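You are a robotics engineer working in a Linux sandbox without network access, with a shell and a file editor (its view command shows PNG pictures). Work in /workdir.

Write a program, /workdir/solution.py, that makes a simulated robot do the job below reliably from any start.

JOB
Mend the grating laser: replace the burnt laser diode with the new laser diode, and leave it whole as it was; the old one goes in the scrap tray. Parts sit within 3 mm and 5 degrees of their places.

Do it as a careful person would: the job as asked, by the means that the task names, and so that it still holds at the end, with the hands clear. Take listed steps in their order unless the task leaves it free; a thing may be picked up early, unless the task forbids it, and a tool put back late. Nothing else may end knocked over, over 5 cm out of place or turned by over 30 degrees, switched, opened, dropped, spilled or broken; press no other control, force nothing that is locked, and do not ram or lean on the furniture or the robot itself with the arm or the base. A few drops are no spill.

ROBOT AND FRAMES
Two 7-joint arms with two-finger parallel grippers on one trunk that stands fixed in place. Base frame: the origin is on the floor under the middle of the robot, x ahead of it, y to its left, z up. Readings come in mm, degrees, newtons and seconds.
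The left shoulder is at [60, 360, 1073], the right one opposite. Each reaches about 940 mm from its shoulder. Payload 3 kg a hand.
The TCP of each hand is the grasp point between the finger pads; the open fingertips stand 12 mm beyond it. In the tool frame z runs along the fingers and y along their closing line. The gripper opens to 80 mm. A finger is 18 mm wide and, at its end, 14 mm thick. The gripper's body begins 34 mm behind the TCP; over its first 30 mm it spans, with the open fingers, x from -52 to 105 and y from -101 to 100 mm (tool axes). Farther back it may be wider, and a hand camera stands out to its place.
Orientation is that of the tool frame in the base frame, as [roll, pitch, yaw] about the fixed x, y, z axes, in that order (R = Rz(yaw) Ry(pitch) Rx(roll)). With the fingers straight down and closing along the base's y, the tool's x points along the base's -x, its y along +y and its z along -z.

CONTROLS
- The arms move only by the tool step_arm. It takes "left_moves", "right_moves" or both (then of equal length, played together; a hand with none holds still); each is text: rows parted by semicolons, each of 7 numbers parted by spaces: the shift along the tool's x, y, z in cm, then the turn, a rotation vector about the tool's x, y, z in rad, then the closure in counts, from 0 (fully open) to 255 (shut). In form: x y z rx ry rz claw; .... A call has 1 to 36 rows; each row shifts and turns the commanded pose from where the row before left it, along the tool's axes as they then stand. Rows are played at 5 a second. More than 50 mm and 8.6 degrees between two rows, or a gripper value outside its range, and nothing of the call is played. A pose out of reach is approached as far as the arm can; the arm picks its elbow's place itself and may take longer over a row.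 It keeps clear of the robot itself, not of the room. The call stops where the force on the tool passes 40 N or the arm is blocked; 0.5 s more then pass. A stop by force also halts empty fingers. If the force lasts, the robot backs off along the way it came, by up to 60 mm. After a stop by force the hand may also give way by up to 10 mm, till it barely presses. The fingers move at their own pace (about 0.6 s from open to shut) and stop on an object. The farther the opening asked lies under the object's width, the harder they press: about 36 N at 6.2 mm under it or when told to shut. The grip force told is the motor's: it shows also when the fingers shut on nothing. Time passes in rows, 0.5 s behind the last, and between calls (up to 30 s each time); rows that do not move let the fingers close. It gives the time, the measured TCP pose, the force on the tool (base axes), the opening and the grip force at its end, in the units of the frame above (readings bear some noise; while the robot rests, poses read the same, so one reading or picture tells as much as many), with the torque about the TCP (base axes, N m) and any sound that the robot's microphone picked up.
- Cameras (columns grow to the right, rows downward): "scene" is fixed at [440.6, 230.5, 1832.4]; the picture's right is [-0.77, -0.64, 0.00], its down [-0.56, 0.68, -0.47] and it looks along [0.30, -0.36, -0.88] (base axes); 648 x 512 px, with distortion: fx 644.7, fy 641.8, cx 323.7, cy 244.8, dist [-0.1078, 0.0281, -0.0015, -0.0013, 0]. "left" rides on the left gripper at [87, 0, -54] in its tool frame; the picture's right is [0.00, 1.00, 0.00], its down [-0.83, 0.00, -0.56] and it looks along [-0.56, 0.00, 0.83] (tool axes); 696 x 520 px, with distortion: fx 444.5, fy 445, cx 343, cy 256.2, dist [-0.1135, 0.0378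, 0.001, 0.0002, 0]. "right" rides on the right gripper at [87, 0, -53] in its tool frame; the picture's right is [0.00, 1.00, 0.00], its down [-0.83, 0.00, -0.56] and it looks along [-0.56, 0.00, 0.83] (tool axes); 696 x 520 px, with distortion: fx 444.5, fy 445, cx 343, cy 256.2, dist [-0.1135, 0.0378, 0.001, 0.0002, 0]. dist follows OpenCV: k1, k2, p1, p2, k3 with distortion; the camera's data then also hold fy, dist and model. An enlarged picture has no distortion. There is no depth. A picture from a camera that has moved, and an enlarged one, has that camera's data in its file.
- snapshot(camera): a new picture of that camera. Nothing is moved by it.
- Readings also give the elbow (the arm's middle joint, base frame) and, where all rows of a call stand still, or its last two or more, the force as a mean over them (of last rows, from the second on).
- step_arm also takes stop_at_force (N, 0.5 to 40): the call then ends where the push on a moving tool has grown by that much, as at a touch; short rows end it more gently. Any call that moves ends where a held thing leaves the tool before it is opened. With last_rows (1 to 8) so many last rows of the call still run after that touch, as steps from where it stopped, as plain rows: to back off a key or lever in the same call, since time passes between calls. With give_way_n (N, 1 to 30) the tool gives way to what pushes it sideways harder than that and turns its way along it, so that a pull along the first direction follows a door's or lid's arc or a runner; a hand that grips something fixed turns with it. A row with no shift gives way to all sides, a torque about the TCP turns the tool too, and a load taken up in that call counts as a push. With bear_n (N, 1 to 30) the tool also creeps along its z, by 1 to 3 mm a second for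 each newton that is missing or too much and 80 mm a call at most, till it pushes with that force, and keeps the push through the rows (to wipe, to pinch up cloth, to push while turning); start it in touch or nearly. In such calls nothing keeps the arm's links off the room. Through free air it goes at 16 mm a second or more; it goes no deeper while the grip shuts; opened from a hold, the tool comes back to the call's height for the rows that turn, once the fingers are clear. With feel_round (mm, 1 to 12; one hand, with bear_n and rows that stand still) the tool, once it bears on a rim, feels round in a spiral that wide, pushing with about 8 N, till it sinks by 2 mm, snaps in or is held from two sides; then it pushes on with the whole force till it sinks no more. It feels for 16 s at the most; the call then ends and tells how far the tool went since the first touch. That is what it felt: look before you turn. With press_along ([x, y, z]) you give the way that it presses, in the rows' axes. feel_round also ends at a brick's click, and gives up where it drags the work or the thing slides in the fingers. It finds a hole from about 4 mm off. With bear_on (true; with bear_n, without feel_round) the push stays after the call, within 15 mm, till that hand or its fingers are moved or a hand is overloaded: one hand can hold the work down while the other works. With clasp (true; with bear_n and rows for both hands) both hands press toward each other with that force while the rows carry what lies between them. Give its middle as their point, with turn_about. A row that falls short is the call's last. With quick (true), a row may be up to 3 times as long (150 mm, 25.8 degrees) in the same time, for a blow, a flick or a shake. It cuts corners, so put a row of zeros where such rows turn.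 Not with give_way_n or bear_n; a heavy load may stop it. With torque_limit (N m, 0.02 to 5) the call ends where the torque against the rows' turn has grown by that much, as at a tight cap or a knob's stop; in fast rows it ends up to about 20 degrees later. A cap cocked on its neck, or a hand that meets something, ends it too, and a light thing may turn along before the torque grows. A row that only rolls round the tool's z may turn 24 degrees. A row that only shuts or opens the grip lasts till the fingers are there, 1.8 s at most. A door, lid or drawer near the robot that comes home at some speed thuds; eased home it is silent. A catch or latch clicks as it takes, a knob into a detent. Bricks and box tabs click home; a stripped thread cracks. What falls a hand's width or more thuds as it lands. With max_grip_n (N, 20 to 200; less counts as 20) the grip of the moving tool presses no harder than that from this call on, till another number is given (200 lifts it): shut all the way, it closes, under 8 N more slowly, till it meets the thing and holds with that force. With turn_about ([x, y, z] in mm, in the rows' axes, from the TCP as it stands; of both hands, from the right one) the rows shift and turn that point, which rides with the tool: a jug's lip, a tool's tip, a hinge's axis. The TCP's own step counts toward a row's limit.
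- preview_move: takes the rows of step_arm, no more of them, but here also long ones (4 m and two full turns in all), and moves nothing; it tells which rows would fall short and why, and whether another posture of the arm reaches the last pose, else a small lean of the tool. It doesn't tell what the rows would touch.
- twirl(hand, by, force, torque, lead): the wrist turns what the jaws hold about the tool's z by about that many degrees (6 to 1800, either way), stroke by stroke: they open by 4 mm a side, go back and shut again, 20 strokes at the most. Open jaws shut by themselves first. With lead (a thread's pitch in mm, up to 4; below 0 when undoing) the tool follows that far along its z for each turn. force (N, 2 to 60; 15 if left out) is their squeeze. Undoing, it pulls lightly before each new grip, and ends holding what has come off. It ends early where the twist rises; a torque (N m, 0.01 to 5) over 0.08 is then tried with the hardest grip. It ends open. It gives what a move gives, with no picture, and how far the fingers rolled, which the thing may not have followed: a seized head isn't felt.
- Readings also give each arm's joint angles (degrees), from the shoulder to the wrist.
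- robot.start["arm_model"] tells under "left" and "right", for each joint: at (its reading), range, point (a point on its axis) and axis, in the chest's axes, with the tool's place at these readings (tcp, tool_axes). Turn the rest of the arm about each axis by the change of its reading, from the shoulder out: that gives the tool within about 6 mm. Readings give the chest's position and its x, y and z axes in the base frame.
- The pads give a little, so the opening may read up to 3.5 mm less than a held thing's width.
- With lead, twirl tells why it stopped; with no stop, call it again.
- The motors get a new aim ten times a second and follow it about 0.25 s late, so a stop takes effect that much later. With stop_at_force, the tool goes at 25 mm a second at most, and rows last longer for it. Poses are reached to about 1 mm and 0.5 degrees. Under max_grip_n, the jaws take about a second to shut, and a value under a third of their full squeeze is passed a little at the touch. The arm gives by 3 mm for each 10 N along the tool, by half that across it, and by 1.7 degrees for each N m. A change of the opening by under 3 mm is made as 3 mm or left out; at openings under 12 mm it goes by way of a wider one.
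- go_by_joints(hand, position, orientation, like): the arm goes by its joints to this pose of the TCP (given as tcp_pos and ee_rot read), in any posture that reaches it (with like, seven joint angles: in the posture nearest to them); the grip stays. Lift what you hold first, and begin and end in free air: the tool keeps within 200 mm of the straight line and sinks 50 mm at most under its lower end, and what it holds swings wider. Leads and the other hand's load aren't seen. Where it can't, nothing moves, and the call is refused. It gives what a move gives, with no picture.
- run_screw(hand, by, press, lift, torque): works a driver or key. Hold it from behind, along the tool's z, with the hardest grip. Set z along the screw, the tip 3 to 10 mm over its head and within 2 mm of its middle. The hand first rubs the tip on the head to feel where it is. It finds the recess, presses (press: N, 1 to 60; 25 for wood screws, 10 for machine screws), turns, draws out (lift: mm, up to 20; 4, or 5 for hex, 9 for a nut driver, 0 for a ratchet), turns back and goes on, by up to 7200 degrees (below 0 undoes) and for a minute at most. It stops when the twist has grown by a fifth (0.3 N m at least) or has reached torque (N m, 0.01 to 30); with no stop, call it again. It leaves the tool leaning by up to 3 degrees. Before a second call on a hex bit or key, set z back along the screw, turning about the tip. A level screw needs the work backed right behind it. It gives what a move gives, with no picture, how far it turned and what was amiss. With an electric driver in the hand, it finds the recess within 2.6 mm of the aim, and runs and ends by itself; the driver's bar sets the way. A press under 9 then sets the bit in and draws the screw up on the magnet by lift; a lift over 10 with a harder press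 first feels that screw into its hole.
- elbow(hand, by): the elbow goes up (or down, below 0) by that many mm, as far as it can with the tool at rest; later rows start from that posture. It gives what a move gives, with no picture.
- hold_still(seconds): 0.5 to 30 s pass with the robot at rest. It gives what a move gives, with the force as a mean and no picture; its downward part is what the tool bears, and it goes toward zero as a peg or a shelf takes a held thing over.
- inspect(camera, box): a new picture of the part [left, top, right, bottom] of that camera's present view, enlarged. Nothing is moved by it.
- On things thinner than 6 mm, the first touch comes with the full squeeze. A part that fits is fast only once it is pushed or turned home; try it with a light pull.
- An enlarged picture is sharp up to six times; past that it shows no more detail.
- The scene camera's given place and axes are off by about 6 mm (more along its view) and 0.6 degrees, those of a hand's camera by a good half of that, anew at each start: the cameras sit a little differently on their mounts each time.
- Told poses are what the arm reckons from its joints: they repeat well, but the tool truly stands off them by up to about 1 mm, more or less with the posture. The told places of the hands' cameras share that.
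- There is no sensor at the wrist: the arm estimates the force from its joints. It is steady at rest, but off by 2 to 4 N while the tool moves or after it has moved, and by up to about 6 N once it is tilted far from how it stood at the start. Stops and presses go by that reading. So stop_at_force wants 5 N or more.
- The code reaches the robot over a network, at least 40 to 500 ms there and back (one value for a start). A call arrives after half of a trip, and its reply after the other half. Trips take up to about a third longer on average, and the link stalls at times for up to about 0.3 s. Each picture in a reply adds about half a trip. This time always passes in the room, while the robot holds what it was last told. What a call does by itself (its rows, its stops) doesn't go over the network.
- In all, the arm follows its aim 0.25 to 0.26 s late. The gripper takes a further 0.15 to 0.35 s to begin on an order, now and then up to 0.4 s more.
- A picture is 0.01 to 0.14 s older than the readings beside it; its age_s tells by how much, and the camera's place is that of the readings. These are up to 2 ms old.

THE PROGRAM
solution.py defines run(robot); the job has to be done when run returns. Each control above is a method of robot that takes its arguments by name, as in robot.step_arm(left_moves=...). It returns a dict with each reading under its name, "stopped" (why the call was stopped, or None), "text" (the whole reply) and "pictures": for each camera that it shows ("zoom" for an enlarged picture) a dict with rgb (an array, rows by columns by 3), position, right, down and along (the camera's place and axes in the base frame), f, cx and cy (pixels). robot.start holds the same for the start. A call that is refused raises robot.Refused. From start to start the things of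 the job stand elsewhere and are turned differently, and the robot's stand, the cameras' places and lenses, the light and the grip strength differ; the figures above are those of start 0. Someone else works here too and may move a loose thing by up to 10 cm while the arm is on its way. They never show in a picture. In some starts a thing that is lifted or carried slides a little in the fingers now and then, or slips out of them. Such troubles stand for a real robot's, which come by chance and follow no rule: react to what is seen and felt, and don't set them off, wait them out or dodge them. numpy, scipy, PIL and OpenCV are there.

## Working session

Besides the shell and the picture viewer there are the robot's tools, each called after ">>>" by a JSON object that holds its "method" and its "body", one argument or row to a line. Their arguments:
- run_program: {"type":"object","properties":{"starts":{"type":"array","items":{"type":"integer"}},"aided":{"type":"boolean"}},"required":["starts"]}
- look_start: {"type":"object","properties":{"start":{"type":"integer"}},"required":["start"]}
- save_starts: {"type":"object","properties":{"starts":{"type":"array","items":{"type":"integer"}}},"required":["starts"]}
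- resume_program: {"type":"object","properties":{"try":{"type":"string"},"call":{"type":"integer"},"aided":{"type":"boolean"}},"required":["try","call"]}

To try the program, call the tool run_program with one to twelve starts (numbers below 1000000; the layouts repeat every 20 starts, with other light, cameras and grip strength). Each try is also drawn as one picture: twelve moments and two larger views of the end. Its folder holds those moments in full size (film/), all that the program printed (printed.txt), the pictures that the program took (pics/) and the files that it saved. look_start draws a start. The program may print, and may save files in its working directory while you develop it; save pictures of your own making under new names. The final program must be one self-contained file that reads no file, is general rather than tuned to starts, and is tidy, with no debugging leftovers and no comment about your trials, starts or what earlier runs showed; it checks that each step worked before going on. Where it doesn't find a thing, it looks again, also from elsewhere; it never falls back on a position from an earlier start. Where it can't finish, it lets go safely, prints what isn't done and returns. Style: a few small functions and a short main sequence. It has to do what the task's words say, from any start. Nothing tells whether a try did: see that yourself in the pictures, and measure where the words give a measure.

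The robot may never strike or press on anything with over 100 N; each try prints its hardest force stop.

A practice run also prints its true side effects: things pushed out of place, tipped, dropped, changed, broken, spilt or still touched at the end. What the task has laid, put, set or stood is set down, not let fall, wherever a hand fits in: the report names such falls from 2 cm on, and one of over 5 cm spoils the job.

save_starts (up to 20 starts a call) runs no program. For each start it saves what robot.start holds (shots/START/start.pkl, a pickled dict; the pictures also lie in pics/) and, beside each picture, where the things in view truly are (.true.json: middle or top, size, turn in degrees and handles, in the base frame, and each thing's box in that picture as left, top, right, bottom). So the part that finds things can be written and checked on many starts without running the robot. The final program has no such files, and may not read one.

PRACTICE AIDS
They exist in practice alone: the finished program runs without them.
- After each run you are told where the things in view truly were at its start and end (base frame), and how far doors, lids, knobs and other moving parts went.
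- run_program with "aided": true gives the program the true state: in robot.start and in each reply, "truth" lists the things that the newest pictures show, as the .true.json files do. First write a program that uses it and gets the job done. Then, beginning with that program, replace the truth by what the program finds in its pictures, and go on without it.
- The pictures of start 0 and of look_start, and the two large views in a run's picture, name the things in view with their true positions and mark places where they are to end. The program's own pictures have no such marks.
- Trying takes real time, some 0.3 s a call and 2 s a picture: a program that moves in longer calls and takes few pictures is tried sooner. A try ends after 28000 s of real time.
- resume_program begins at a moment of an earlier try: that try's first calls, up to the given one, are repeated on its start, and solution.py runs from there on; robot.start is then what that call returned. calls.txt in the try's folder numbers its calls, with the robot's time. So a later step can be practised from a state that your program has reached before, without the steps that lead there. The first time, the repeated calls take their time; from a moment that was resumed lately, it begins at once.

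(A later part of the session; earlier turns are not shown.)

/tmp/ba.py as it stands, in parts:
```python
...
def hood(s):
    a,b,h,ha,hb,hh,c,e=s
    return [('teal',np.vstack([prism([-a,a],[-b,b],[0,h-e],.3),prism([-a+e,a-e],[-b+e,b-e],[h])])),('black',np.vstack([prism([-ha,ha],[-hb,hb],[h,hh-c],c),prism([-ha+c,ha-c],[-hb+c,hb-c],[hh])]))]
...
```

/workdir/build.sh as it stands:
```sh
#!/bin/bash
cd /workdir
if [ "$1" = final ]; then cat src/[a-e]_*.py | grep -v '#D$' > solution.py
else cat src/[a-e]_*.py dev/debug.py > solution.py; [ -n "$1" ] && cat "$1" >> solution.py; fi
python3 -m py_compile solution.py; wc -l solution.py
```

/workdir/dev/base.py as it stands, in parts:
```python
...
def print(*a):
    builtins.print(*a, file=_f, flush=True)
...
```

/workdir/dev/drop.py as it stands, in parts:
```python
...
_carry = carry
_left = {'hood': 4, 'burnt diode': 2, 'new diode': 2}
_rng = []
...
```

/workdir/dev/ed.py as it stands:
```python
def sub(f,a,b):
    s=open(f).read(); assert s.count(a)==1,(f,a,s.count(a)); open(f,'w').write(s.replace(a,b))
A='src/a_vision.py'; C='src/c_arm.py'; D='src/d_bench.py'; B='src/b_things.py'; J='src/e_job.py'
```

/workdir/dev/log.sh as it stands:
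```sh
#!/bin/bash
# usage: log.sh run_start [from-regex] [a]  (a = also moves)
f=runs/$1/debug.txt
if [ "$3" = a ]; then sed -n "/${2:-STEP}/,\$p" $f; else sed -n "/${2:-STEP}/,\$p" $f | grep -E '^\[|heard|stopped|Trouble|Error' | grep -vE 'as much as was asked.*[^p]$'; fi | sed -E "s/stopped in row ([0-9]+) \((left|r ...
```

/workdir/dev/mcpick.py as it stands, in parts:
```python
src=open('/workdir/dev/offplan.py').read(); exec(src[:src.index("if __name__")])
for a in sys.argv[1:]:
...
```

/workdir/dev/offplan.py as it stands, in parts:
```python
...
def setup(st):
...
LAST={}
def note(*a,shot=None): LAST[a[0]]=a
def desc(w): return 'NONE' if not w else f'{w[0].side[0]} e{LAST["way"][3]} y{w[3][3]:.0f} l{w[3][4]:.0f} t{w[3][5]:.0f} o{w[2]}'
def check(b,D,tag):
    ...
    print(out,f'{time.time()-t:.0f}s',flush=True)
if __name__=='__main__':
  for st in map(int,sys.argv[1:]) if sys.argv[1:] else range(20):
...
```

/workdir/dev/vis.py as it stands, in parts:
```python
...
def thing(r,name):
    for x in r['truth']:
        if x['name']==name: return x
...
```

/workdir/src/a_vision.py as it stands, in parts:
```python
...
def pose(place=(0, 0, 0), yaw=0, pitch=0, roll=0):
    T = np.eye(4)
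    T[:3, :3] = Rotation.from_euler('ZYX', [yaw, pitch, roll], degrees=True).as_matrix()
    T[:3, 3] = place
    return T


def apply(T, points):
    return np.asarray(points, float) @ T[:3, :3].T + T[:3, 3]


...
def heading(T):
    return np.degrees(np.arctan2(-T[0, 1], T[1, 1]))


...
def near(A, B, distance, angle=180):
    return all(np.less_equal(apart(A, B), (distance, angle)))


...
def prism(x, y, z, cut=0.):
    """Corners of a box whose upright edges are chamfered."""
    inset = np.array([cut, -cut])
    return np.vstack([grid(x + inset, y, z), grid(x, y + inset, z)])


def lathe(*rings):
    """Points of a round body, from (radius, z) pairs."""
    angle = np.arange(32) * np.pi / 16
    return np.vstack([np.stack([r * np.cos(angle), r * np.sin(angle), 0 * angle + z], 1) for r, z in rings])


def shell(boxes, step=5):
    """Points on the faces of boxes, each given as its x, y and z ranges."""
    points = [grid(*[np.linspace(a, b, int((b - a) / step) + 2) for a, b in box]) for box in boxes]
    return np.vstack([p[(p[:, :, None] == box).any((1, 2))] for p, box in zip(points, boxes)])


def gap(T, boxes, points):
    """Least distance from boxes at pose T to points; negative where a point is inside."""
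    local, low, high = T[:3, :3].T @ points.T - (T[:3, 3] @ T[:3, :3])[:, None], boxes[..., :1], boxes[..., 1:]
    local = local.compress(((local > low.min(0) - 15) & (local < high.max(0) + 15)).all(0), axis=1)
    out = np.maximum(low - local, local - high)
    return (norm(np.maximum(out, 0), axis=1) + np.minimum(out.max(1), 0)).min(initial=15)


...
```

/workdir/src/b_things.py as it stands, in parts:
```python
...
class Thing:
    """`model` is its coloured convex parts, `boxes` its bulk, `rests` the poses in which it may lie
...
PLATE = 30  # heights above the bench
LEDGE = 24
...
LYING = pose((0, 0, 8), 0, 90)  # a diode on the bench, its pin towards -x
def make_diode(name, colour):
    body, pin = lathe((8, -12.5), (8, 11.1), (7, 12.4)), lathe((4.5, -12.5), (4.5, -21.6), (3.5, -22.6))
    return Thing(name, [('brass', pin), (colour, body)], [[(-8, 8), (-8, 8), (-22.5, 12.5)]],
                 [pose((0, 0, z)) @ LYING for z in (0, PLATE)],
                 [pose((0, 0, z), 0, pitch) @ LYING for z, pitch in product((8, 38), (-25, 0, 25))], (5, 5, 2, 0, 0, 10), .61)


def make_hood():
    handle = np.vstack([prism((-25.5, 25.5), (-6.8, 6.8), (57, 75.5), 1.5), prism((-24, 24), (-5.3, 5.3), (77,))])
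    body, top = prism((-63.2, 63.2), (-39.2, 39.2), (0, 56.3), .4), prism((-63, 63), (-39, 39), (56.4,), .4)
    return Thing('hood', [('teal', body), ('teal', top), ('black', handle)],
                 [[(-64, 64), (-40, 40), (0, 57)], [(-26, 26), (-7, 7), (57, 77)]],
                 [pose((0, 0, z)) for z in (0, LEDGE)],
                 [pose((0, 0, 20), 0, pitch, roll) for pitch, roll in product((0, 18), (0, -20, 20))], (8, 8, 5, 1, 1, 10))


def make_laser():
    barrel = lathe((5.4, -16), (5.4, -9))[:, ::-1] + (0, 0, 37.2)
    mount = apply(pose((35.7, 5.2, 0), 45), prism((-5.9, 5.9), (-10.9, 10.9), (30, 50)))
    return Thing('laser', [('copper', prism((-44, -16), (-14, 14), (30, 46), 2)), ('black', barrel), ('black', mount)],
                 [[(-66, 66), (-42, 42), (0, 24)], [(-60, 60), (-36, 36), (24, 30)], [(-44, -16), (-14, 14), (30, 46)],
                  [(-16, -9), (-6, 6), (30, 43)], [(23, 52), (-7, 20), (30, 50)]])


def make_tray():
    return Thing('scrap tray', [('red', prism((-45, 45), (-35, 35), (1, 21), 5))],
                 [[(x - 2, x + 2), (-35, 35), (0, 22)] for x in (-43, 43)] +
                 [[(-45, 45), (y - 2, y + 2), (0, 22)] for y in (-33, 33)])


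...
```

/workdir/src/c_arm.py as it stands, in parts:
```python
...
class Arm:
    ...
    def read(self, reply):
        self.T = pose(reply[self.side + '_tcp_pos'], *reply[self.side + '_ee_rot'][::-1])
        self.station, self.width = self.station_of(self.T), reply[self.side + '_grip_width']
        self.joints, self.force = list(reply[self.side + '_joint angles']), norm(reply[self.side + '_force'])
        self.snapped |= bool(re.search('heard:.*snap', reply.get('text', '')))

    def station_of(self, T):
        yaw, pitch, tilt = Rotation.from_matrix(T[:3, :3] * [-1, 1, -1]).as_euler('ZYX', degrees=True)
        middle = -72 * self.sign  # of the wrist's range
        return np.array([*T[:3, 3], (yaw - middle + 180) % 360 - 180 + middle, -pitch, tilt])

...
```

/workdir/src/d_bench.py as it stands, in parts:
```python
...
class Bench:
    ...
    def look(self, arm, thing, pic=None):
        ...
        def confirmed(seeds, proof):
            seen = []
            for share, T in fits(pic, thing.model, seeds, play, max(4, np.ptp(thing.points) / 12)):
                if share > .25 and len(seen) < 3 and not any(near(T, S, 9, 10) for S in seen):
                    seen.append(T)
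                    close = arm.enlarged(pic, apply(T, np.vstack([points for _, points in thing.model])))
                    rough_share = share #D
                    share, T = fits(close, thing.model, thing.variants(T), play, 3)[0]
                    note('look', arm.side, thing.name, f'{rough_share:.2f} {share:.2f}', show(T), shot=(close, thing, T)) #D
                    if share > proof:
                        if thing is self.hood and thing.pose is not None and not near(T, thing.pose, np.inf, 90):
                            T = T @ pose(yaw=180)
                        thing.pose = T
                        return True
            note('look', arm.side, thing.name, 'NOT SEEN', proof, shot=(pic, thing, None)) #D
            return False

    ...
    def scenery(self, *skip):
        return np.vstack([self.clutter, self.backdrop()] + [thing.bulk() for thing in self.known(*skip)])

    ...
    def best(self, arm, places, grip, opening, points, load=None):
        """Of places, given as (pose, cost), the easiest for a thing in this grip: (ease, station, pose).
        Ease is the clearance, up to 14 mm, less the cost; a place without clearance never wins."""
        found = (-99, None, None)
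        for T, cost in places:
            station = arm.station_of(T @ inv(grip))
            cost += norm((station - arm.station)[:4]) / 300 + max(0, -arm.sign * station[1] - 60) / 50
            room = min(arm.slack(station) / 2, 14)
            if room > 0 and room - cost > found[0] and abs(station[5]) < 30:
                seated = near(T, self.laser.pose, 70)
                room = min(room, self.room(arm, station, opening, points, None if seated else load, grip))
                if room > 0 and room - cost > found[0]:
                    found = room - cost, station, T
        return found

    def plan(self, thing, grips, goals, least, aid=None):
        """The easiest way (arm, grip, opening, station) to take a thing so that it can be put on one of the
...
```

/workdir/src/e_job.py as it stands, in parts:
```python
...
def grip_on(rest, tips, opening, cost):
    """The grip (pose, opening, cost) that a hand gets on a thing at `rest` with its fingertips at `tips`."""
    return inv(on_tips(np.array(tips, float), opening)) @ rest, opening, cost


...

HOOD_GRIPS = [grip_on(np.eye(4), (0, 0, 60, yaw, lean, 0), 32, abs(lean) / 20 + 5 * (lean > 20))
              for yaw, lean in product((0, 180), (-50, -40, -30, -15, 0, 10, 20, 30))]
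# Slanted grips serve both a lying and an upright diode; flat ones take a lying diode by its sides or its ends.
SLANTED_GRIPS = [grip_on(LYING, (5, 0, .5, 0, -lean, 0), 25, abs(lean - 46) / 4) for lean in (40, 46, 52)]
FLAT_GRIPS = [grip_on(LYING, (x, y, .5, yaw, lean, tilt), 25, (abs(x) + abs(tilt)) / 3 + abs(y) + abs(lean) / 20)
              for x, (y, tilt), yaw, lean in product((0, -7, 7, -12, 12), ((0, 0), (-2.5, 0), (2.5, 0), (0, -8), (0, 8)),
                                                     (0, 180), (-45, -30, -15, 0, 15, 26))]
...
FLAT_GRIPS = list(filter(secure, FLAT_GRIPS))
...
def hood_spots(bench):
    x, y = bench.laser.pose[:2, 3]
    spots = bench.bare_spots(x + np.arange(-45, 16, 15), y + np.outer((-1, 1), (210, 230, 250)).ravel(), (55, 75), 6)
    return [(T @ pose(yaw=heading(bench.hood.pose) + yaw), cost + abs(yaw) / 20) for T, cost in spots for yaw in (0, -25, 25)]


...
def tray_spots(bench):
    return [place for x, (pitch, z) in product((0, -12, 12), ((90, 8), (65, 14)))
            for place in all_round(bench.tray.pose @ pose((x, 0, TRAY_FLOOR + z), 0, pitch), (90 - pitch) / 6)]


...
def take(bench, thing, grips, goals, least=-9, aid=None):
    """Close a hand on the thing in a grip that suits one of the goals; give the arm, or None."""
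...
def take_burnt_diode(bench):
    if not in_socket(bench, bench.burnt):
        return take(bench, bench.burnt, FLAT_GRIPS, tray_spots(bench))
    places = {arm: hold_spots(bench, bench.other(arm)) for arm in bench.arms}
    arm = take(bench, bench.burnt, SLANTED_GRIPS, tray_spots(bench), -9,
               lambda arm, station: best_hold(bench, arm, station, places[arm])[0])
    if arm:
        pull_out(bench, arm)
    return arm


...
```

View /tmp/m.jpg

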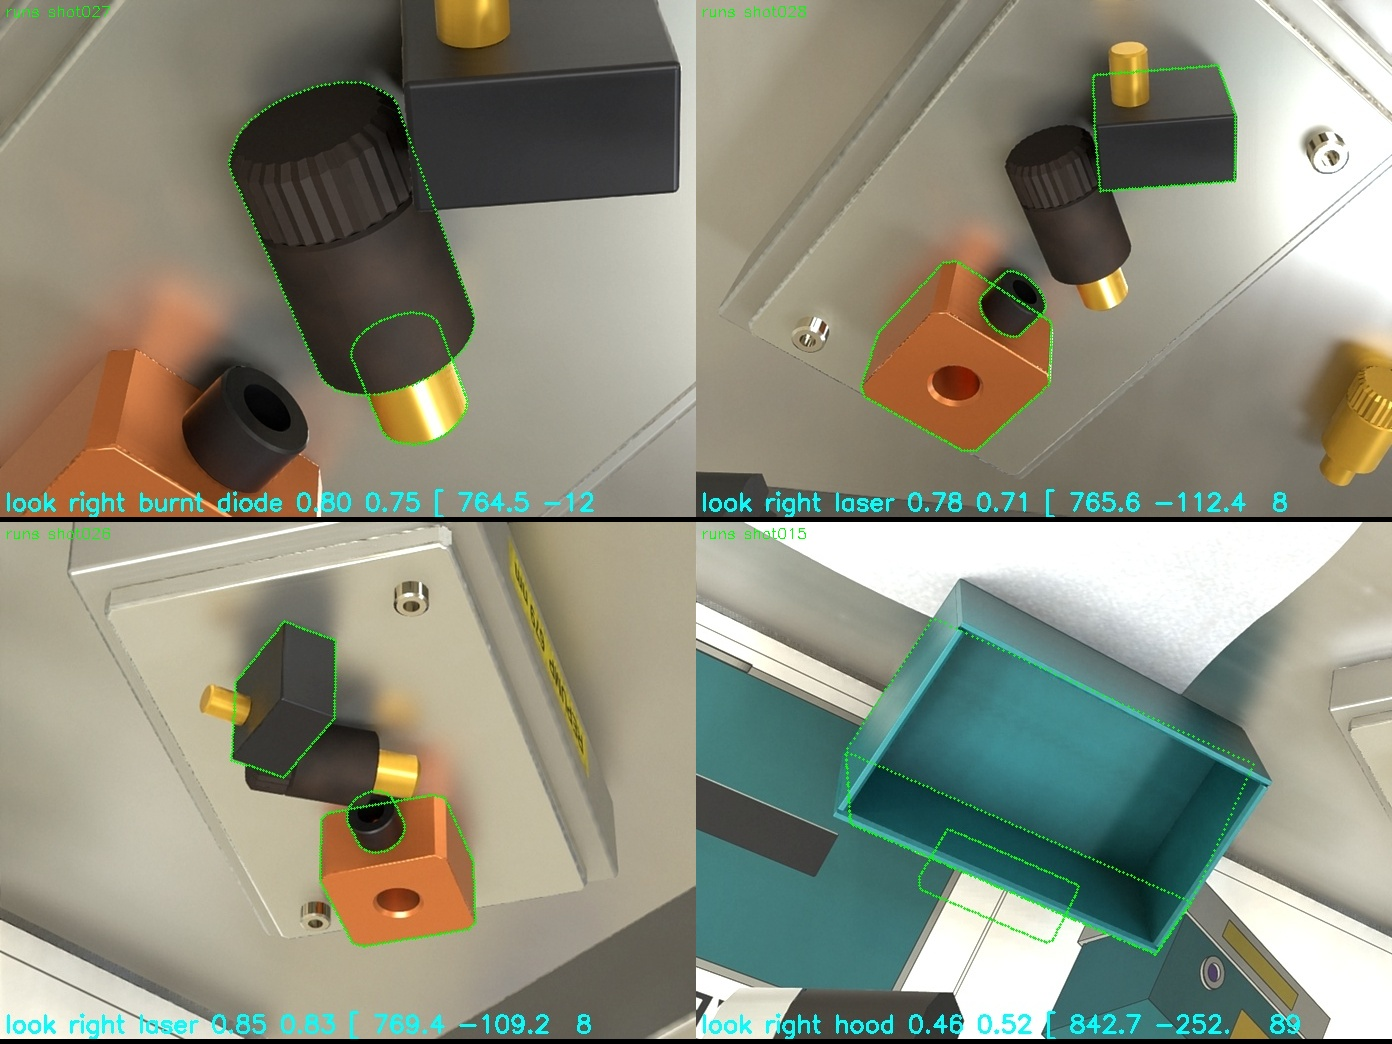

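```bash
cd /workdir; export OMP_NUM_THREADS=1 OPENBLAS_NUM_THREADS=1; python3 - <<'E'
exec(open('dev/ed.py').read())
s=open(B).read()
i=s.index('def make_laser'); j=s.index('def make_tray')
s=s[:i]+'''def make_laser():
    block, barrel = prism((-44, -16), (-14, 14), (30, 46), 2), lathe((5.4, -16), (5.4, -9))[:, ::-1] + (0, 0, 37.2)
    mount = pose((35.7, 5.2, 0), 45)
    grating = apply(mount, prism((-5.9, 5.9), (-10.9, 10.9), (30, 50)))
    laser = Thing('laser', [('copper', block), ('black', barrel), ('black', grating)],
                  [[(-66, 66), (-42, 42), (0, 24)], [(-60, 60), (-36, 36), (24, 30)], [(-44, -16), (-14, 14), (30, 46)],
                   [(-16, -9), (-6, 6), (30, 43)], [(-56, -48), (24, 32), (30, 34)], [(48, 56), (-32, -24), (30, 34)]])
    laser.points = np.vstack([laser.points, apply(mount, shell([[(-6, 6), (-11, 11), (30, 50)], [(6, 16), (2, 9), (34, 46)]]))])
    return laser


'''+s[j:]
open(B,'w').write(s)
sub(B,"""    return Thing(name, [('brass', pin), (colour, body)], [[(-8, 8), (-8, 8), (-22.5, 12.5)]],
                 [pose((0, 0, z)) @ LYING for z in (0, PLATE)],
                 [pose((0, 0, z), 0, pitch) @ LYING for z, pitch in product((8, 38), (-25, 0, 25))], (5, 5, 2, 0, 0, 10), .61)""",
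"""    tumbles = [pose((0, 0, z), 0, pitch) @ LYING for z, pitch in product((8, 38), (-25, 0, 25))]
    tumbles += [pose((0, 0, z + lift), 0, pitch) for z in (0, PLATE) for lift, pitch in ((22.5, 0), (12.5, 180))]
    return Thing(name, [('brass', pin), (colour, body)], [[(-8, 8), (-8, 8), (-22.5, 12.5)]],
                 [pose((0, 0, z)) @ LYING for z in (0, PLATE)], tumbles, (5, 5, 2, 0, 0, 10), .61)""")
sub(B,"""                 [pose((0, 0, z)) for z in (0, LEDGE)],
                 [pose((0, 0, 20), 0, pitch, roll) for pitch, roll in product((0, 18), (0, -20, 20))], (8, 8, 5, 1, 1, 10))""",
"""                 [pose((0, 0, z)) for z in (0, LEDGE)], tumbles, (8, 8, 5, 1, 1, 10))""")
sub(B,"""    return Thing('hood',""","""    tumbles = [pose((0, 0, 20), 0, pitch, roll) for pitch, roll in product((0, 18), (0, -25, 25))] + [pose((0, 0, 39), roll=90)]
    return Thing('hood',""")
sub(C,"""        yaw, pitch, tilt = Rotation.from_matrix(T[:3, :3] * [-1, 1, -1]).as_euler('ZYX', degrees=True)
""","""        yaw, lean, tilt = np.degrees(np.arctan2([-T[1, 0], -T[2, 0], T[2, 1]], [-T[0, 0], np.hypot(*T[:2, 0]), -T[2, 2]]))
""")
sub(C,"+ middle, -pitch, tilt])","+ middle, lean, tilt])")
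sub(D,"abs(station[5]) < 30","abs(station[4]) < 65 and abs(station[5]) < 30")
sub(J,"""HOOD_GRIPS = [grip_on(np.eye(4), (0, 0, 60, yaw, lean, 0), 32, abs(lean) / 20 + 5 * (lean > 20))
              for yaw, lean in product((0, 180), (-50, -40, -30, -15, 0, 10, 20, 30))]
""","""# The hood is taken by the sides of its handle or, failing that, by the ends.
HOOD_GRIPS = [grip_on(np.eye(4), (0, 0, 60, yaw, lean, 0), 32, abs(lean) / 20)
              for yaw, lean in product((0, 180), (-50, -40, -30, -15, 0, 10, 20))]
HOOD_GRIPS += [grip_on(np.eye(4), (0, 0, 60, yaw, lean, 0), 66, 6 + abs(lean) / 20)
               for yaw, lean in product((90, 270), (-55, -45, -30, -15, 0, 15, 30, 45))]
""")
sub(J,"return take(bench, bench.burnt, FLAT_GRIPS, tray_spots(bench))","return take(bench, bench.burnt, SLANTED_GRIPS + FLAT_GRIPS, tray_spots(bench))")
E
cat > dev/mcfall.py <<'E'
src=open('/workdir/dev/offplan.py').read(); exec(src[:src.index("if __name__")])
kind=sys.argv[1]
for st in map(int,sys.argv[3:]):
    b,Tr=setup(st); rng=np.random.default_rng(st); out=f'{st:2}'; t=time.time(); L=b.laser.pose
    if kind=='hood':
        b.burnt.pose=None
        w=b.plan(b.hood,HOOD_GRIPS,hood_spots(b),-9); out+=f' {desc(w)} ||'
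        for i in range(int(sys.argv[2])):
            x,y=rng.uniform(10,100),rng.uniform(-45,60)
            b.hood.pose=L@pose((x,y,57),rng.uniform(-25,25),rng.uniform(0,18),-y/2.5*rng.uniform(.3,1.5))@pose((0,0,-38.5))
            w=b.plan(b.hood,HOOD_GRIPS,hood_spots(b),-9); out+=f' {LAST["way"][3]}/{w[2]}' if w else ' NONE'
    else:
        b.hood.pose=pose([L[0,3]-30,L[1,3]-220,870],heading(L)); i=0
        while i<int(sys.argv[2]):
            x,y=rng.uniform(-75,75),rng.uniform(-70,60); on=abs(x)<58 and abs(y)<34
            if kind=='plate' and not on or kind=='side' and on: continue
            T=L@pose((x,y,30*on),rng.uniform(0,360))@LYING
            pts=b.scenery(b.burnt); g=gap(T,b.burnt.boxes-0,pts[pts[:,2]>T[2,3]-7])
            if not(-.5<g<5) or (not on and abs(x)<66 and abs(y)<42): continue
            i+=1; b.burnt.pose=T
            w=b.plan(b.burnt,SLANTED_GRIPS+FLAT_GRIPS,tray_spots(b),-9); out+=f' {LAST["way"][3]}' if w else f' NONE({x:.0f},{y:.0f},{np.degrees(np.arctan2(*(inv(L)@T)[1::-1,2])):.0f})'
    print(out,'%.0fs'%(time.time()-t),flush=True)
E
(python3 dev/mcfall.py hood 12 0 1 2 3 4 5 6 7 8 9 10 11 12 13 14 15 16 17 18 19 > /tmp/o1.txt 2>&1 &  (python3 dev/mcfall.py plate 8 2 3 7 11 14 18; python3 dev/mcfall.py side 8 2 3 7 11 14 18) > /tmp/o2.txt 2>&1; wait); cat /tmp/o1.txt /tmp/o2.txt
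```

```text
 0 r e3.3 y18 l15 t0 o66 || 10.1/32 2.6/66 10.0/32 1.8/66 10.1/32 NONE 10.1/32 3.3/66 10.1/32 10.1/32 10.0/32 3.3/66 0s
 1 r e10.1 y93 l-0 t0 o32 || 3.3/66 3.3/66 10.1/32 10.1/32 10.1/32 10.1/32 10.1/32 10.1/32 2.6/66 10.1/32 4.1/66 2.6/66 0s
 2 r e10.1 y59 l-0 t0 o32 || 10.1/32 10.1/32 10.1/32 9.6/32 10.1/32 10.1/32 5.0/32 10.1/32 10.1/32 10.1/32 10.1/32 10.1/32 0s
 3 r e3.3 y13 l15 t0 o66 || 3.3/32 9.1/32 2.6/66 10.1/32 NONE 3.3/66 10.1/32 4.6/32 2.6/66 1.8/66 10.1/32 2.6/66 0s
 4 r e10.1 y65 l-0 t0 o32 || 10.1/32 10.1/32 10.1/32 2.6/66 5.9/32 10.1/32 10.1/32 10.1/32 10.1/32 10.1/32 10.1/32 10.1/32 0s
 5 r e10.1 y101 l-0 t0 o32 || 3.3/66 10.1/32 10.1/32 10.1/32 10.1/32 10.1/32 10.1/32 2.6/66 2.6/66 10.1/32 3.3/66 4.1/66 0s
 6 r e9.6 y85 l10 t0 o32 || 10.1/32 10.1/32 2.6/66 10.1/32 10.1/32 10.1/32 10.1/32 2.6/66 2.6/66 10.1/32 3.3/66 2.6/66 0s
 7 r e9.1 y94 l20 t0 o32 || 2.6/66 10.1/32 10.1/32 -8.8/66 10.1/32 8.6/32 10.1/32 10.1/32 1.8/66 10.1/32 9.1/32 2.6/66 0s
 8 r e9.1 y88 l20 t0 o32 || 0.2/66 9.6/32 10.1/32 10.1/32 10.1/32 10.1/32 10.1/32 10.1/32 3.3/66 3.3/66 10.1/32 10.1/32 0s
 9 r e5.6 y86 l20 t0 o32 || 10.1/32 2.6/66 10.1/32 10.1/32 1.8/66 4.2/32 9.1/32 10.1/32 2.6/66 10.1/32 10.1/32 1.8/66 0s
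10 r e9.6 y33 l10 t0 o32 || 10.1/32 9.6/32 10.1/32 10.1/32 10.1/32 10.1/32 10.1/32 10.1/32 10.1/32 10.1/32 10.1/32 10.1/32 0s
11 r e9.1 y83 l20 t0 o32 || 9.1/32 10.1/32 9.1/32 5.7/32 10.1/32 10.1/32 10.1/32 9.6/32 10.1/32 10.1/32 5.1/32 10.1/32 0s
12 r e9.6 y105 l10 t0 o32 || 0.6/66 3.3/66 9.6/32 9.5/32 -8.2/66 7.6/32 4.6/32 10.0/32 10.1/32 3.3/66 10.1/32 2.6/66 0s
13 l e5.5 y-90 l20 t0 o32 || 2.6/66 9.6/32 1.3/66 9.6/32 1.8/66 10.1/32 2.6/66 1.3/66 6.8/32 1.8/66 1.8/66 10.1/32 0s
14 r e7.2 y122 l-50 t0 o32 || 8.5/32 1.8/66 10.0/32 9.5/32 -0.7/66 10.0/32 NONE 0.8/66 10.1/32 1.8/66 3.3/66 2.6/66 0s
15 r e9.6 y93 l10 t0 o32 || 2.6/66 2.6/66 3.3/66 10.1/32 1.8/66 10.1/32 7.6/32 10.1/32 10.1/32 10.1/32 1.8/66 1.8/66 0s
16 r e10.1 y87 l-0 t0 o32 || 10.1/32 0.5/66 3.3/66 10.1/32 10.1/32 3.3/66 3.3/66 2.6/66 10.1/32 0.6/66 10.1/32 10.1/32 0s
17 r e9.6 y81 l10 t0 o32 || 10.1/32 10.1/32 10.1/32 9.1/32 10.1/32 10.1/32 0.6/66 10.1/32 10.1/32 10.1/32 10.1/32 10.1/32 0s
18 r e9.6 y36 l10 t0 o32 || 10.1/32 10.1/32 10.1/32 10.1/32 9.6/32 10.1/32 10.1/32 10.1/32 10.1/32 10.1/32 10.1/32 9.1/32 0s
19 l e5.8 y-90 l20 t0 o32 || 1.3/66 1.8/66 9.6/32 9.6/32 10.1/32 7.0/32 10.1/32 3.3/66 1.1/66 1.8/66 1.8/66 9.6/32 0s
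 2 2.2 -3.5 4.1 -7.5 -3.5 -3.5 -7.0 4.1 13s
 3 -4.1 -4.8 -3.6 -3.3 6.9 -1.4 -1.7 5.7 10s
 7 3.5 0.8 -4.6 4.2 -1.7 1.6 -3.3 -1.8 5s
11 -3.9 -6.7 3.2 -4.8 -0.8 -4.7 -2.1 5.3 7s
14 -5.0 6.6 -3.6 -3.2 -4.8 -3.5 2.1 -3.6 9s
18 -2.0 -3.8 7.5 2.4 7.7 -4.0 -3.5 -6.1 6s
 2 -10.2 -3.5 7.3 6.6 -7.5 -3.9 4.5 4.5 8s
 3 -5.2 -4.2 2.3 4.9 -6.6 NONE(-30,-55,31) -0.3 7.5 6s
 7 2.4 -3.6 NONE(-18,57,-148) -3.6 -0.2 2.6 -8.5 1.5 8s
11 0.9 -5.9 5.1 1.5 6.0 2.9 -3.5 -3.9 11s
14 -0.7 -3.9 -1.2 7.1 7.6 -3.9 -8.3 -3.6 8s
18 4.4 4.7 NONE(-69,58,-171) -0.6 7.7 -7.3 -3.8 1.1 5s
```

```bash
cd /workdir; python3 - <<'E'
exec(open('dev/ed.py').read())
sub(A,"return np.degrees(np.arctan2(-T[0, 1], T[1, 1]))","return np.degrees(np.arctan2(T[1, 0], T[0, 0]))")
sub(D,"not near(T, thing.pose, np.inf, 90):","T[:3, 0] @ thing.pose[:3, 0] < 0:")
E
sed -i "s/'hood': 4/'hood': 3/" dev/drop.py; ./build.sh dev/drop.py
```

```text
1237 solution.py
```

>>> {"method": "run_program", "body": {
  "starts": [11,34,22,23,20],
  "aided": true
}}

```text
start 11: the program ran to its end; ended at 247 s after 174 calls; force stops 0; side effects: none; picture: runs/022_start11/film.png
truly, at the start (base frame, mm): grating laser middle [766.0, 10.0, 895.0], turned -97.0 degrees; laser hood middle [765.0, 10.0, 932.0], turned -97.0 degrees; new laser diode middle [656.0, 16.0, 878.0], turned -22.0 degrees; ecdl scrap top [573.0, 30.0, 874.0], turned 140.0 degrees; scrap tray middle [573.0, 30.0, 881.0], turned 140.0 degrees; white lint-free cloth middle [732.0, -198.0, 871.0], its own corners [[615.0, -329.0, 874.0], [854.0, -317.0, 871.0], [844.0, -75.0, 871.0], [605.0, -87.0, 871.0]], 100% lying open; ball driver middle [647.0, 313.0, 881.0], turned 80.0 degrees; diode holder middle [590.0, 118.0, 879.0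], turned -90.0 degrees
truly, at the end (base frame, mm): grating laser middle [766.0, 10.0, 895.0], turned -97.0 degrees; laser hood middle [578.0, -129.0, 911.0], turned -74.0 degrees; new laser diode middle [656.0, 16.0, 878.0], turned -22.0 degrees; burnt laser diode middle [770.0, 39.0, 924.0], turned -97.0 degrees; ecdl scrap top [573.0, 30.0, 874.0], turned 140.0 degrees; ball driver middle [647.0, 313.0, 881.0], turned 80.0 degrees; diode holder middle [590.0, 118.0, 879.0], turned -90.0 degrees; scrap tray middle [573.0, 30.0, 881.0], turned 140.0 degrees
truly, parts that move: top tool cabinet drawer slides from 0 (shut) to 445 (open) mm: 0 at the start, 0 to 0 on the way, 0 at the end; second tool cabinet drawer slides from 0 (shut) to 445 (open) mm: 0 at the start, 0 to 0 on the way, 0 at the end
open_laser: the hood left the fingers
open_laser: the hood left the fingers
open_laser: the hood left the fingers
open_laser: the hood is nowhere to be seen
open_laser: the hood is nowhere to be seen
open_laser: the hood is nowhere to be seen
Not done: taking the hood off, putting the burnt diode in the scrap tray, fitting the new diode, putting the hood back

start 34: the program ran to its end; ended at 556 s after 320 calls; force stops 0; side effects: none; picture: runs/022_start34/film.png
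truly, at the start (base frame, mm): grating laser middle [759.0, -26.0, 895.0], turned -58.0 degrees; laser hood middle [757.0, -27.0, 932.0], turned -58.0 degrees; new laser diode middle [658.0, 96.0, 878.0], turned -83.0 degrees; ecdl scrap top [570.0, -26.0, 874.0], turned 31.0 degrees; ball driver middle [647.0, 263.0, 881.0], turned 80.0 degrees; scrap tray middle [570.0, -26.0, 881.0], turned 31.0 degrees; white lint-free cloth middle [732.0, -248.0, 871.0], its own corners [[615.0, -379.0, 874.0], [854.0, -367.0, 871.0], [844.0, -125.0, 871.0], [605.0, -137.0, 871.0]], 100% lying open; diode holder middle [590.0, 68.0, 879.0], turned -90.0 degrees; cap middle [970.0, 250.0, 999.0], turned 0.0 degrees
truly, at the end (base frame, mm): grating laser middle [759.0, -26.0, 895.0], turned -58.0 degrees; laser hood middle [610.0, -222.0, 907.0], turned -53.0 degrees; new laser diode middle [731.0, 84.0, 887.0], turned 12.0 degrees; burnt laser diode middle [556.0, 6.0, 882.0], turned 55.0 degrees; ecdl scrap top [550.0, 9.0, 874.0], turned 49.0 degrees; ball driver middle [647.0, 263.0, 881.0], turned 80.0 degrees; diode holder middle [588.0, 75.0, 879.0], turned -106.0 degrees; scrap tray middle [550.0, 9.0, 881.0], turned 49.0 degrees
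truly, parts that move: top tool cabinet drawer slides from 0 (shut) to 445 (open) mm: 0 at the start, 0 to 0 on the way, 0 at the end; second tool cabinet drawer slides from 0 (shut) to 445 (open) mm: 0 at the start, 0 to 0 on the way, 0 at the end; third tool cabinet drawer slides from 0 (shut) to 445 (open) mm: 0 at the start, 0 to 0 on the way, 0 at the end; top optics cabinet drawer slides from 0 (shut) to 445 (open) mm: 0 at the start, 0 to 0 on the way, 0 at the end; second optics cabinet drawer slides from 0 (shut) to 445 (open) mm: 0 at the start, 0 to 0 on the way, 0 at the end
open_laser: the hood left the fingers
open_laser: the hood left the fingers
open_laser: the hood left the fingers
scrap_burnt_diode: the burnt diode left the fingers
scrap_burnt_diode: there is no room to put the burnt diode
fit_new_diode: the new diode left the fingers
fit_new_diode: the new diode is out of reach
fit_new_diode: the new diode is out of reach
fit_new_diode: the new diode is out of reach
fit_new_diode: the new diode is out of reach
fit_new_diode: the new diode is out of reach
Not done: fitting the new diode, putting the hood back

start 22: the program ran to its end; ended at 854 s after 532 calls; force stops 2, the hardest at 40 N; side effects: none; picture: runs/022_start22/film.png
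truly, at the start (base frame, mm): grating laser middle [765.0, -111.0, 895.0], turned -121.0 degrees; laser hood middle [764.0, -111.0, 932.0], turned -121.0 degrees; new laser diode middle [675.0, -48.0, 878.0], turned -6.0 degrees; ecdl scrap top [591.0, -135.0, 874.0], turned -90.0 degrees; ball driver middle [647.0, 163.0, 881.0], turned 80.0 degrees; diode holder middle [590.0, -32.0, 879.0], turned -90.0 degrees; scrap tray middle [591.0, -135.0, 881.0], turned -90.0 degrees; white lint-free cloth middle [732.0, -348.0, 871.0], its own corners [[615.0, -479.0, 874.0], [854.0, -467.0, 871.0], [844.0, -225.0, 871.0], [605.0, -237.0, 871.0]], 100% lying open
truly, at the end (base frame, mm): grating laser middle [763.0, -111.0, 895.0], turned -122.0 degrees; laser hood middle [826.0, -369.0, 907.0], turned -149.0 degrees; new laser diode middle [779.0, -86.0, 924.0], turned -168.0 degrees; burnt laser diode middle [589.0, -139.0, 882.0], turned 156.0 degrees; ecdl scrap top [591.0, -135.0, 874.0], turned -90.0 degrees; scrap tray middle [591.0, -135.0, 881.0], turned -90.0 degrees; white lint-free cloth middle [743.0, -358.0, 871.0], its own corners [[611.0, -473.0, 874.0], [849.0, -490.0, 871.0], [869.0, -251.0, 871.0], [631.0, -233.0, 871.0]], 100% lying open
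truly, parts that move: top tool cabinet drawer slides from 0 (shut) to 445 (open) mm: 0 at the start, 0 to 0 on the way, 0 at the end; second tool cabinet drawer slides from 0 (shut) to 445 (open) mm: 0 at the start, 0 to 0 on the way, 0 at the end; top optics cabinet drawer slides from 0 (shut) to 445 (open) mm: 0 at the start, 0 to 0 on the way, 0 at the end; third tool cabinet drawer slides from 0 (shut) to 445 (open) mm: 0 at the start, 0 to 0 on the way, 0 at the end
open_laser: the hood left the fingers
open_laser: the hood left the fingers
open_laser: the hood left the fingers
scrap_burnt_diode: the burnt diode left the fingers
scrap_burnt_diode: the burnt diode left the fingers
fit_new_diode: the new diode left the fingers
fit_new_diode: the new diode left the fingers
fit_new_diode: the right hand did not get through: stopped in row 2 (right hand): the force on the tool passed its limit at 40 N (the readings are fro
fit_new_diode: the right hand did not get through: stopped in row 2 (right hand): the force on the tool passed its limit at 40 N (the readings are fro
close_laser: the hood is not where it was seen
close_laser: the hood is not where it was seen
close_laser: the fingers missed the hood
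close_laser: the fingers missed the hood
close_laser: the fingers missed the hood
close_laser: the fingers missed the hood
Not done: putting the hood back

start 23: the program ran to its end; ended at 806 s after 440 calls; force stops 0; side effects: none; picture: runs/022_start23/film.png
truly, at the start (base frame, mm): grating laser middle [777.0, 24.0, 895.0], turned -77.0 degrees; laser hood middle [775.0, 23.0, 932.0], turned -77.0 degrees; new laser diode middle [577.0, 81.0, 878.0], turned -61.0 degrees; ecdl scrap top [641.0, 15.0, 874.0], turned -90.0 degrees; ball driver middle [697.0, 313.0, 881.0], turned 80.0 degrees; diode holder middle [640.0, 118.0, 879.0], turned -90.0 degrees; scrap tray middle [641.0, 15.0, 881.0], turned -90.0 degrees; white lint-free cloth middle [782.0, -198.0, 871.0], its own corners [[665.0, -329.0, 874.0], [904.0, -317.0, 871.0], [894.0, -75.0, 871.0], [655.0, -87.0, 871.0]], 100% lying open
truly, at the end (base frame, mm): grating laser middle [777.0, 23.0, 895.0], turned -77.0 degrees; laser hood middle [733.0, -187.0, 909.0], turned -81.0 degrees; new laser diode middle [685.0, 15.0, 878.0], turned 178.0 degrees; burnt laser diode middle [646.0, 21.0, 882.0], turned -84.0 degrees; ecdl scrap top [641.0, 15.0, 874.0], turned -90.0 degrees; ball driver middle [697.0, 313.0, 881.0], turned 80.0 degrees; diode holder middle [640.0, 118.0, 879.0], turned -90.0 degrees; scrap tray middle [641.0, 15.0, 881.0], turned -90.0 degrees
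truly, parts that move: top tool cabinet drawer slides from 0 (shut) to 445 (open) mm: 0 at the start, 0 to 0 on the way, 0 at the end; second tool cabinet drawer slides from 0 (shut) to 445 (open) mm: 0 at the start, 0 to 0 on the way, 0 at the end; third tool cabinet drawer slides from 0 (shut) to 445 (open) mm: 0 at the start, 0 to 0 on the way, 0 at the end
open_laser: the hood left the fingers
open_laser: the hood left the fingers
open_laser: the hood left the fingers
scrap_burnt_diode: the burnt diode left the fingers
scrap_burnt_diode: the burnt diode left the fingers
fit_new_diode: the new diode left the fingers
fit_new_diode: the new diode left the fingers
fit_new_diode: the new diode is not where it was seen
fit_new_diode: the new diode is nowhere to be seen
fit_new_diode: the new diode is nowhere to be seen
fit_new_diode: the new diode is nowhere to be seen
Not done: fitting the new diode, putting the hood back

start 20: the program ran to its end; ended at 124 s after 73 calls; force stops 0; side effects: none; picture: runs/022_start20/film.png
truly, at the start (base frame, mm): grating laser middle [753.0, 29.0, 895.0], turned -72.0 degrees; laser hood middle [752.0, 28.0, 932.0], turned -72.0 degrees; new laser diode middle [842.0, 77.0, 878.0], turned 173.0 degrees; ecdl scrap top [635.0, -4.0, 874.0], turned 178.0 degrees; ball driver middle [697.0, 313.0, 881.0], turned 80.0 degrees; diode holder middle [640.0, 118.0, 879.0], turned -90.0 degrees; white lint-free cloth middle [782.0, -198.0, 871.0], its own corners [[665.0, -329.0, 874.0], [904.0, -317.0, 871.0], [894.0, -75.0, 871.0], [655.0, -87.0, 871.0]], 100% lying open; scrap tray middle [635.0, -4.0, 881.0], turned 178.0 degrees
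truly, at the end (base frame, mm): grating laser middle [753.0, 29.0, 895.0], turned -72.0 degrees; laser hood middle [698.0, -64.0, 922.0], turned -73.0 degrees; new laser diode middle [842.0, 77.0, 878.0], turned 173.0 degrees; burnt laser diode middle [744.0, 57.0, 924.0], turned -72.0 degrees; ecdl scrap top [626.0, -4.0, 874.0], turned -180.0 degrees; scrap tray middle [626.0, -4.0, 881.0], turned -180.0 degrees; white lint-free cloth middle [782.0, -198.0, 871.0], its own corners [[666.0, -329.0, 874.0], [904.0, -317.0, 871.0], [893.0, -75.0, 871.0], [655.0, -88.0, 871.0]], 100% lying open; ball driver middle [697.0, 313.0, 881.0], turned 80.0 degrees
truly, parts that move: top tool cabinet drawer slides from 0 (shut) to 445 (open) mm: 0 at the start, 0 to 0 on the way, 0 at the end; second tool cabinet drawer slides from 0 (shut) to 445 (open) mm: 0 at the start, 0 to 0 on the way, 0 at the end
open_laser: the hood left the fingers
open_laser: the hood left the fingers
open_laser: the hood is out of reach
open_laser: the hood is out of reach
open_laser: the hood is out of reach
open_laser: the hood is out of reach
Not done: taking the hood off, putting the burnt diode in the scrap tray, fitting the new diode, putting the hood back
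```

```bash
cd /workdir; cat > dev/brief.sh <<'E'
#!/bin/bash
W=${W:-150} dev/log.sh $1 "${2:-STEP open}" | grep -E "DROP|TRUE|take |TROUBLE|heard|sink|pushed|closed|felt|lay |${3:-XXXX}" | uniq -f1 | sed -E 's/ <([0-9]+)> .*heard/<\1> heard/'
E
chmod +x dev/brief.sh; for s in 11 20 34; do echo == $s; dev/brief.sh 022_start$s | grep -v "left the fing" | awk '!(/TRUE/ && s[$3$4$5$(NF-1)$NF]++>0 && prev==$(NF-1)$NF) {print} /TRUE/{prev=$(NF-1)$NF}' | head -32; done
```

```text
== 11
[22] take hood short 0.3 width 13.8 
[26] DROP hood 17 
[32] TRUE hood [-15.8 -14.9 67.2] -97.0 18 
[42] take hood short 0.1 width 51.8 
[46] DROP hood 117 
[52] TRUE hood [-126.3 -16.7 54.2] -84.0 14 
[62] take hood short -0.0 width 13.8 
[66] DROP hood 95 
[72] TRUE hood [-156.2 171.1 42.2] -74.0 90 
[102] TROUBLE the hood is nowhere to be seen 
[136] TROUBLE the hood is nowhere to be seen 
[171] TROUBLE the hood is nowhere to be seen 
== 20
[27] take hood short 0.2 width 51.8 
[31] DROP hood 55 
[37] TRUE hood [-57.1 18.7 60.9] -66.0 19 
[47] take hood short -0.8 width 13.9 
[51] DROP hood 71 
[57] TRUE hood [-70.5 80.9 52.9] -73.0 90 
[59] TROUBLE the hood is out of reach 
[63] TROUBLE the hood is out of reach 
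[67] TROUBLE the hood is out of reach 
[71] TROUBLE the hood is out of reach 
== 34
[24] take hood short -0.0 width 14.0 
[28] DROP hood 125 
[34] TRUE hood [102.1 -81.6 48.1] -44.0 18 
[44] take hood short -0.6 width 14.0 
[48] DROP hood 16 
[54] TRUE hood [13.5 -44.2 62.1] -57.0 45 
[67] take hood short 0.3 width 51.9 
[71] DROP hood 89 
[77] TRUE hood [86.1 -230.6 36.1] -53.0 146 
[99] take burnt diode short -0.1 width 15.2 
<105> heard: pop
[111] DROP burnt diode 40 
[117] TRUE hood [89. -230. 38.6] -53.0 146 
[119] TRUE burnt diode [-39.7 -63.9 9.6] -59.0 90 
[152] take burnt diode short 0.1 width 15.2 
[152] TROUBLE there is no room to put the burnt diode 
[158] lay burnt diode short 0.6 
[165] TRUE hood [86.8 -232.5 39.4] -53.0 146 
[184] take burnt diode short -0.5 width 14.8 
[191] lay burnt diode short 0.1 
[221] take new diode short 0.4 width 15.2 
[227] lay new diode short 1.3 
[239] take new diode short 0.6 width 14.8 
[241] DROP new diode 26 
[248] TRUE hood [87. -232.6 39.5] -53.0 146 
[250] TRUE new diode [-109.9 31. 19.5] 12.0 180 
[259] TROUBLE the new diode is out of reach 
[262] TRUE hood [86.5 -233.1 40. ] -53.0 146 
[264] TRUE new diode [-110. 30.8 20. ] 12.0 180 
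[273] TROUBLE the new diode is out of reach 
[276] TRUE hood [86.9 -233.5 40. ] -53.0 146 
[278] TRUE new diode [-109.7 30.3 20. ] 12.0 180 
```

```bash
cd /workdir; for s in 22 23; do echo == $s; dev/brief.sh 022_start$s | grep -v "left the fing" | awk '!(/TRUE/ && s[$3$4$5$(NF-1)$NF]++>0 && prev==$(NF-1)$NF) {print} /TRUE/{prev=$(NF-1)$NF}' | head -50|cut -c1-110; done
```

```text
== 22
[22] take hood short 0.3 width 13.9 
[26] DROP hood 121 
[32] TRUE hood [93.6 90.7 50.7] -120.0 17 
[51] take hood short 0.3 width 13.9 
[55] DROP hood 55 
[61] TRUE hood [54.4 32.4 59.7] -130.0 21 
[71] take hood short -0.1 width 13.9 
[75] DROP hood 94 
[81] TRUE hood [163.8 169.3 35.7] -150.0 146 
[107] take burnt diode short 0.0 width 15.0 
<113> heard: pop
[119] DROP burnt diode 29 
[125] TRUE hood [166.9 169.7 36.2] -150.0 146 
[127] TRUE burnt diode [-7.1 -17.1 49.2] -130.0 0 
[156] take burnt diode short -0.6 width 15.0 
[157] DROP burnt diode 40 
[163] TRUE hood [165.7 169.2 35.8] -150.0 146 
[165] TRUE burnt diode [21.3 -10.2 38.8] 78.0 90 
[190] take burnt diode short 0.2 width 34.0 
[205] lay burnt diode short 2.1 
[234] take new diode short 0.0 width 15.0 
[240] lay new diode short 6.8 
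[252] take new diode short 0.3 width 15.0 
[254] DROP new diode 5 
[260] TRUE hood [164.7 169.9 34.8] -150.0 146 
[262] TRUE new diode [27.9 -114.7 7.8] 15.0 90 
[290] take new diode short 1.3 width 15.0 
[296] lay new diode short -1.4 
[308] take new diode short 0.4 width 15.0 
[310] DROP new diode 35 
[317] TRUE hood [164.7 169.6 34.5] -150.0 146 
[319] TRUE new diode [-13. -29.8 47.5] -166.0 0 
[335] take new diode short 0.5 width 15.0 
[343] sink new diode short 9.1 [-0.1 -0.2 9.1 -0.2 -0.2 0.2] 
[344] felt [-4.4 -0.7 0.8 1. 1.2 -0.3] 
<345> heard: snap
[347] pushed True [-1.3 0.4 -0.9 -0.2 1.1 0.2] 
[349] TROUBLE the right hand did not get through: stopped in row 2 (right hand): the force on the tool passed 
[353] TRUE hood [161.7 173.7 35.5] -150.0 146 
[367] take new diode short -0.0 width 15.0 
[369] pushed False [0.2 -0.3 -0.5 0.2 1. -0.2] 
[371] pushed False [0.2 -0.3 -0.5 0.3 0.6 -0.3] 
[373] pushed False [0.3 -0.3 -0.6 0. -0.3 0.2] 
[376] TROUBLE the right hand did not get through: stopped in row 2 (right hand): the force on the tool passed 
[380] TRUE hood [162.3 173.4 36. ] -150.0 146 
[394] take new diode short 0.5 width 15.0 
[396] pushed False [0.2 -0.2 -0.2 0.2 0.8 -0.3] 
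[398] pushed False [0.2 -0.2 -0.3 0.2 0.5 -0.3] 
[400] pushed False [0.2 -0.2 -0.3 0.2 0.1 -0.3] 
[428] TROUBLE the hood is not where it was seen 
== 23
[22] take hood short -0.9 width 51.9 
[26] DROP hood 97 
[32] TRUE hood [-90.1 1.6 59.3] -71.0 17 
[42] take hood short -0.6 width 51.9 
[46] DROP hood 40 
[52] TRUE hood [-77.5 19. 60.3] -110.0 16 
[62] take hood short -0.5 width 14.0 
[66] DROP hood 71 
[72] TRUE hood [-84.5 19.7 59.3] -81.0 15 
[82] take hood short -0.5 width 14.0 
[89] lay hood short -3.1 
[118] take burnt diode short -0.9 width 14.8 
<124> heard: pop
[130] DROP burnt diode 27 
[136] TRUE burnt diode [-28.9 -26.5 49.3] -77.0 0 
[163] take burnt diode short -0.9 width 14.8 
[164] DROP burnt diode 21 
[170] TRUE burnt diode [-17.8 -64.5 6.6] -70.0 90 
[200] take burnt diode short 0.0 width 14.4 
[207] lay burnt diode short -0.3 
[232] take new diode short -0.1 width 14.8 
[234] DROP new diode 13 
[240] TRUE new diode [-27.2 -12.9 62.6] 46.0 0 
[257] take new diode short 0.1 width 14.8 
[259] DROP new diode 15 
[266] TRUE new diode [-13.1 -89.9 8.7] 178.0 90 
[317] TROUBLE the new diode is not where it was seen 
[320] TRUE new diode [-9.2 -96.8 7.8] 178.0 90 
[357] TROUBLE the new diode is nowhere to be seen 
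[360] TRUE new diode [-9.4 -96.3 7.7] 178.0 90 
[397] TROUBLE the new diode is nowhere to be seen 
[400] TRUE new diode [-9.3 -96.1 7.3] 178.0 90 
[437] TROUBLE the new diode is nowhere to be seen 
```

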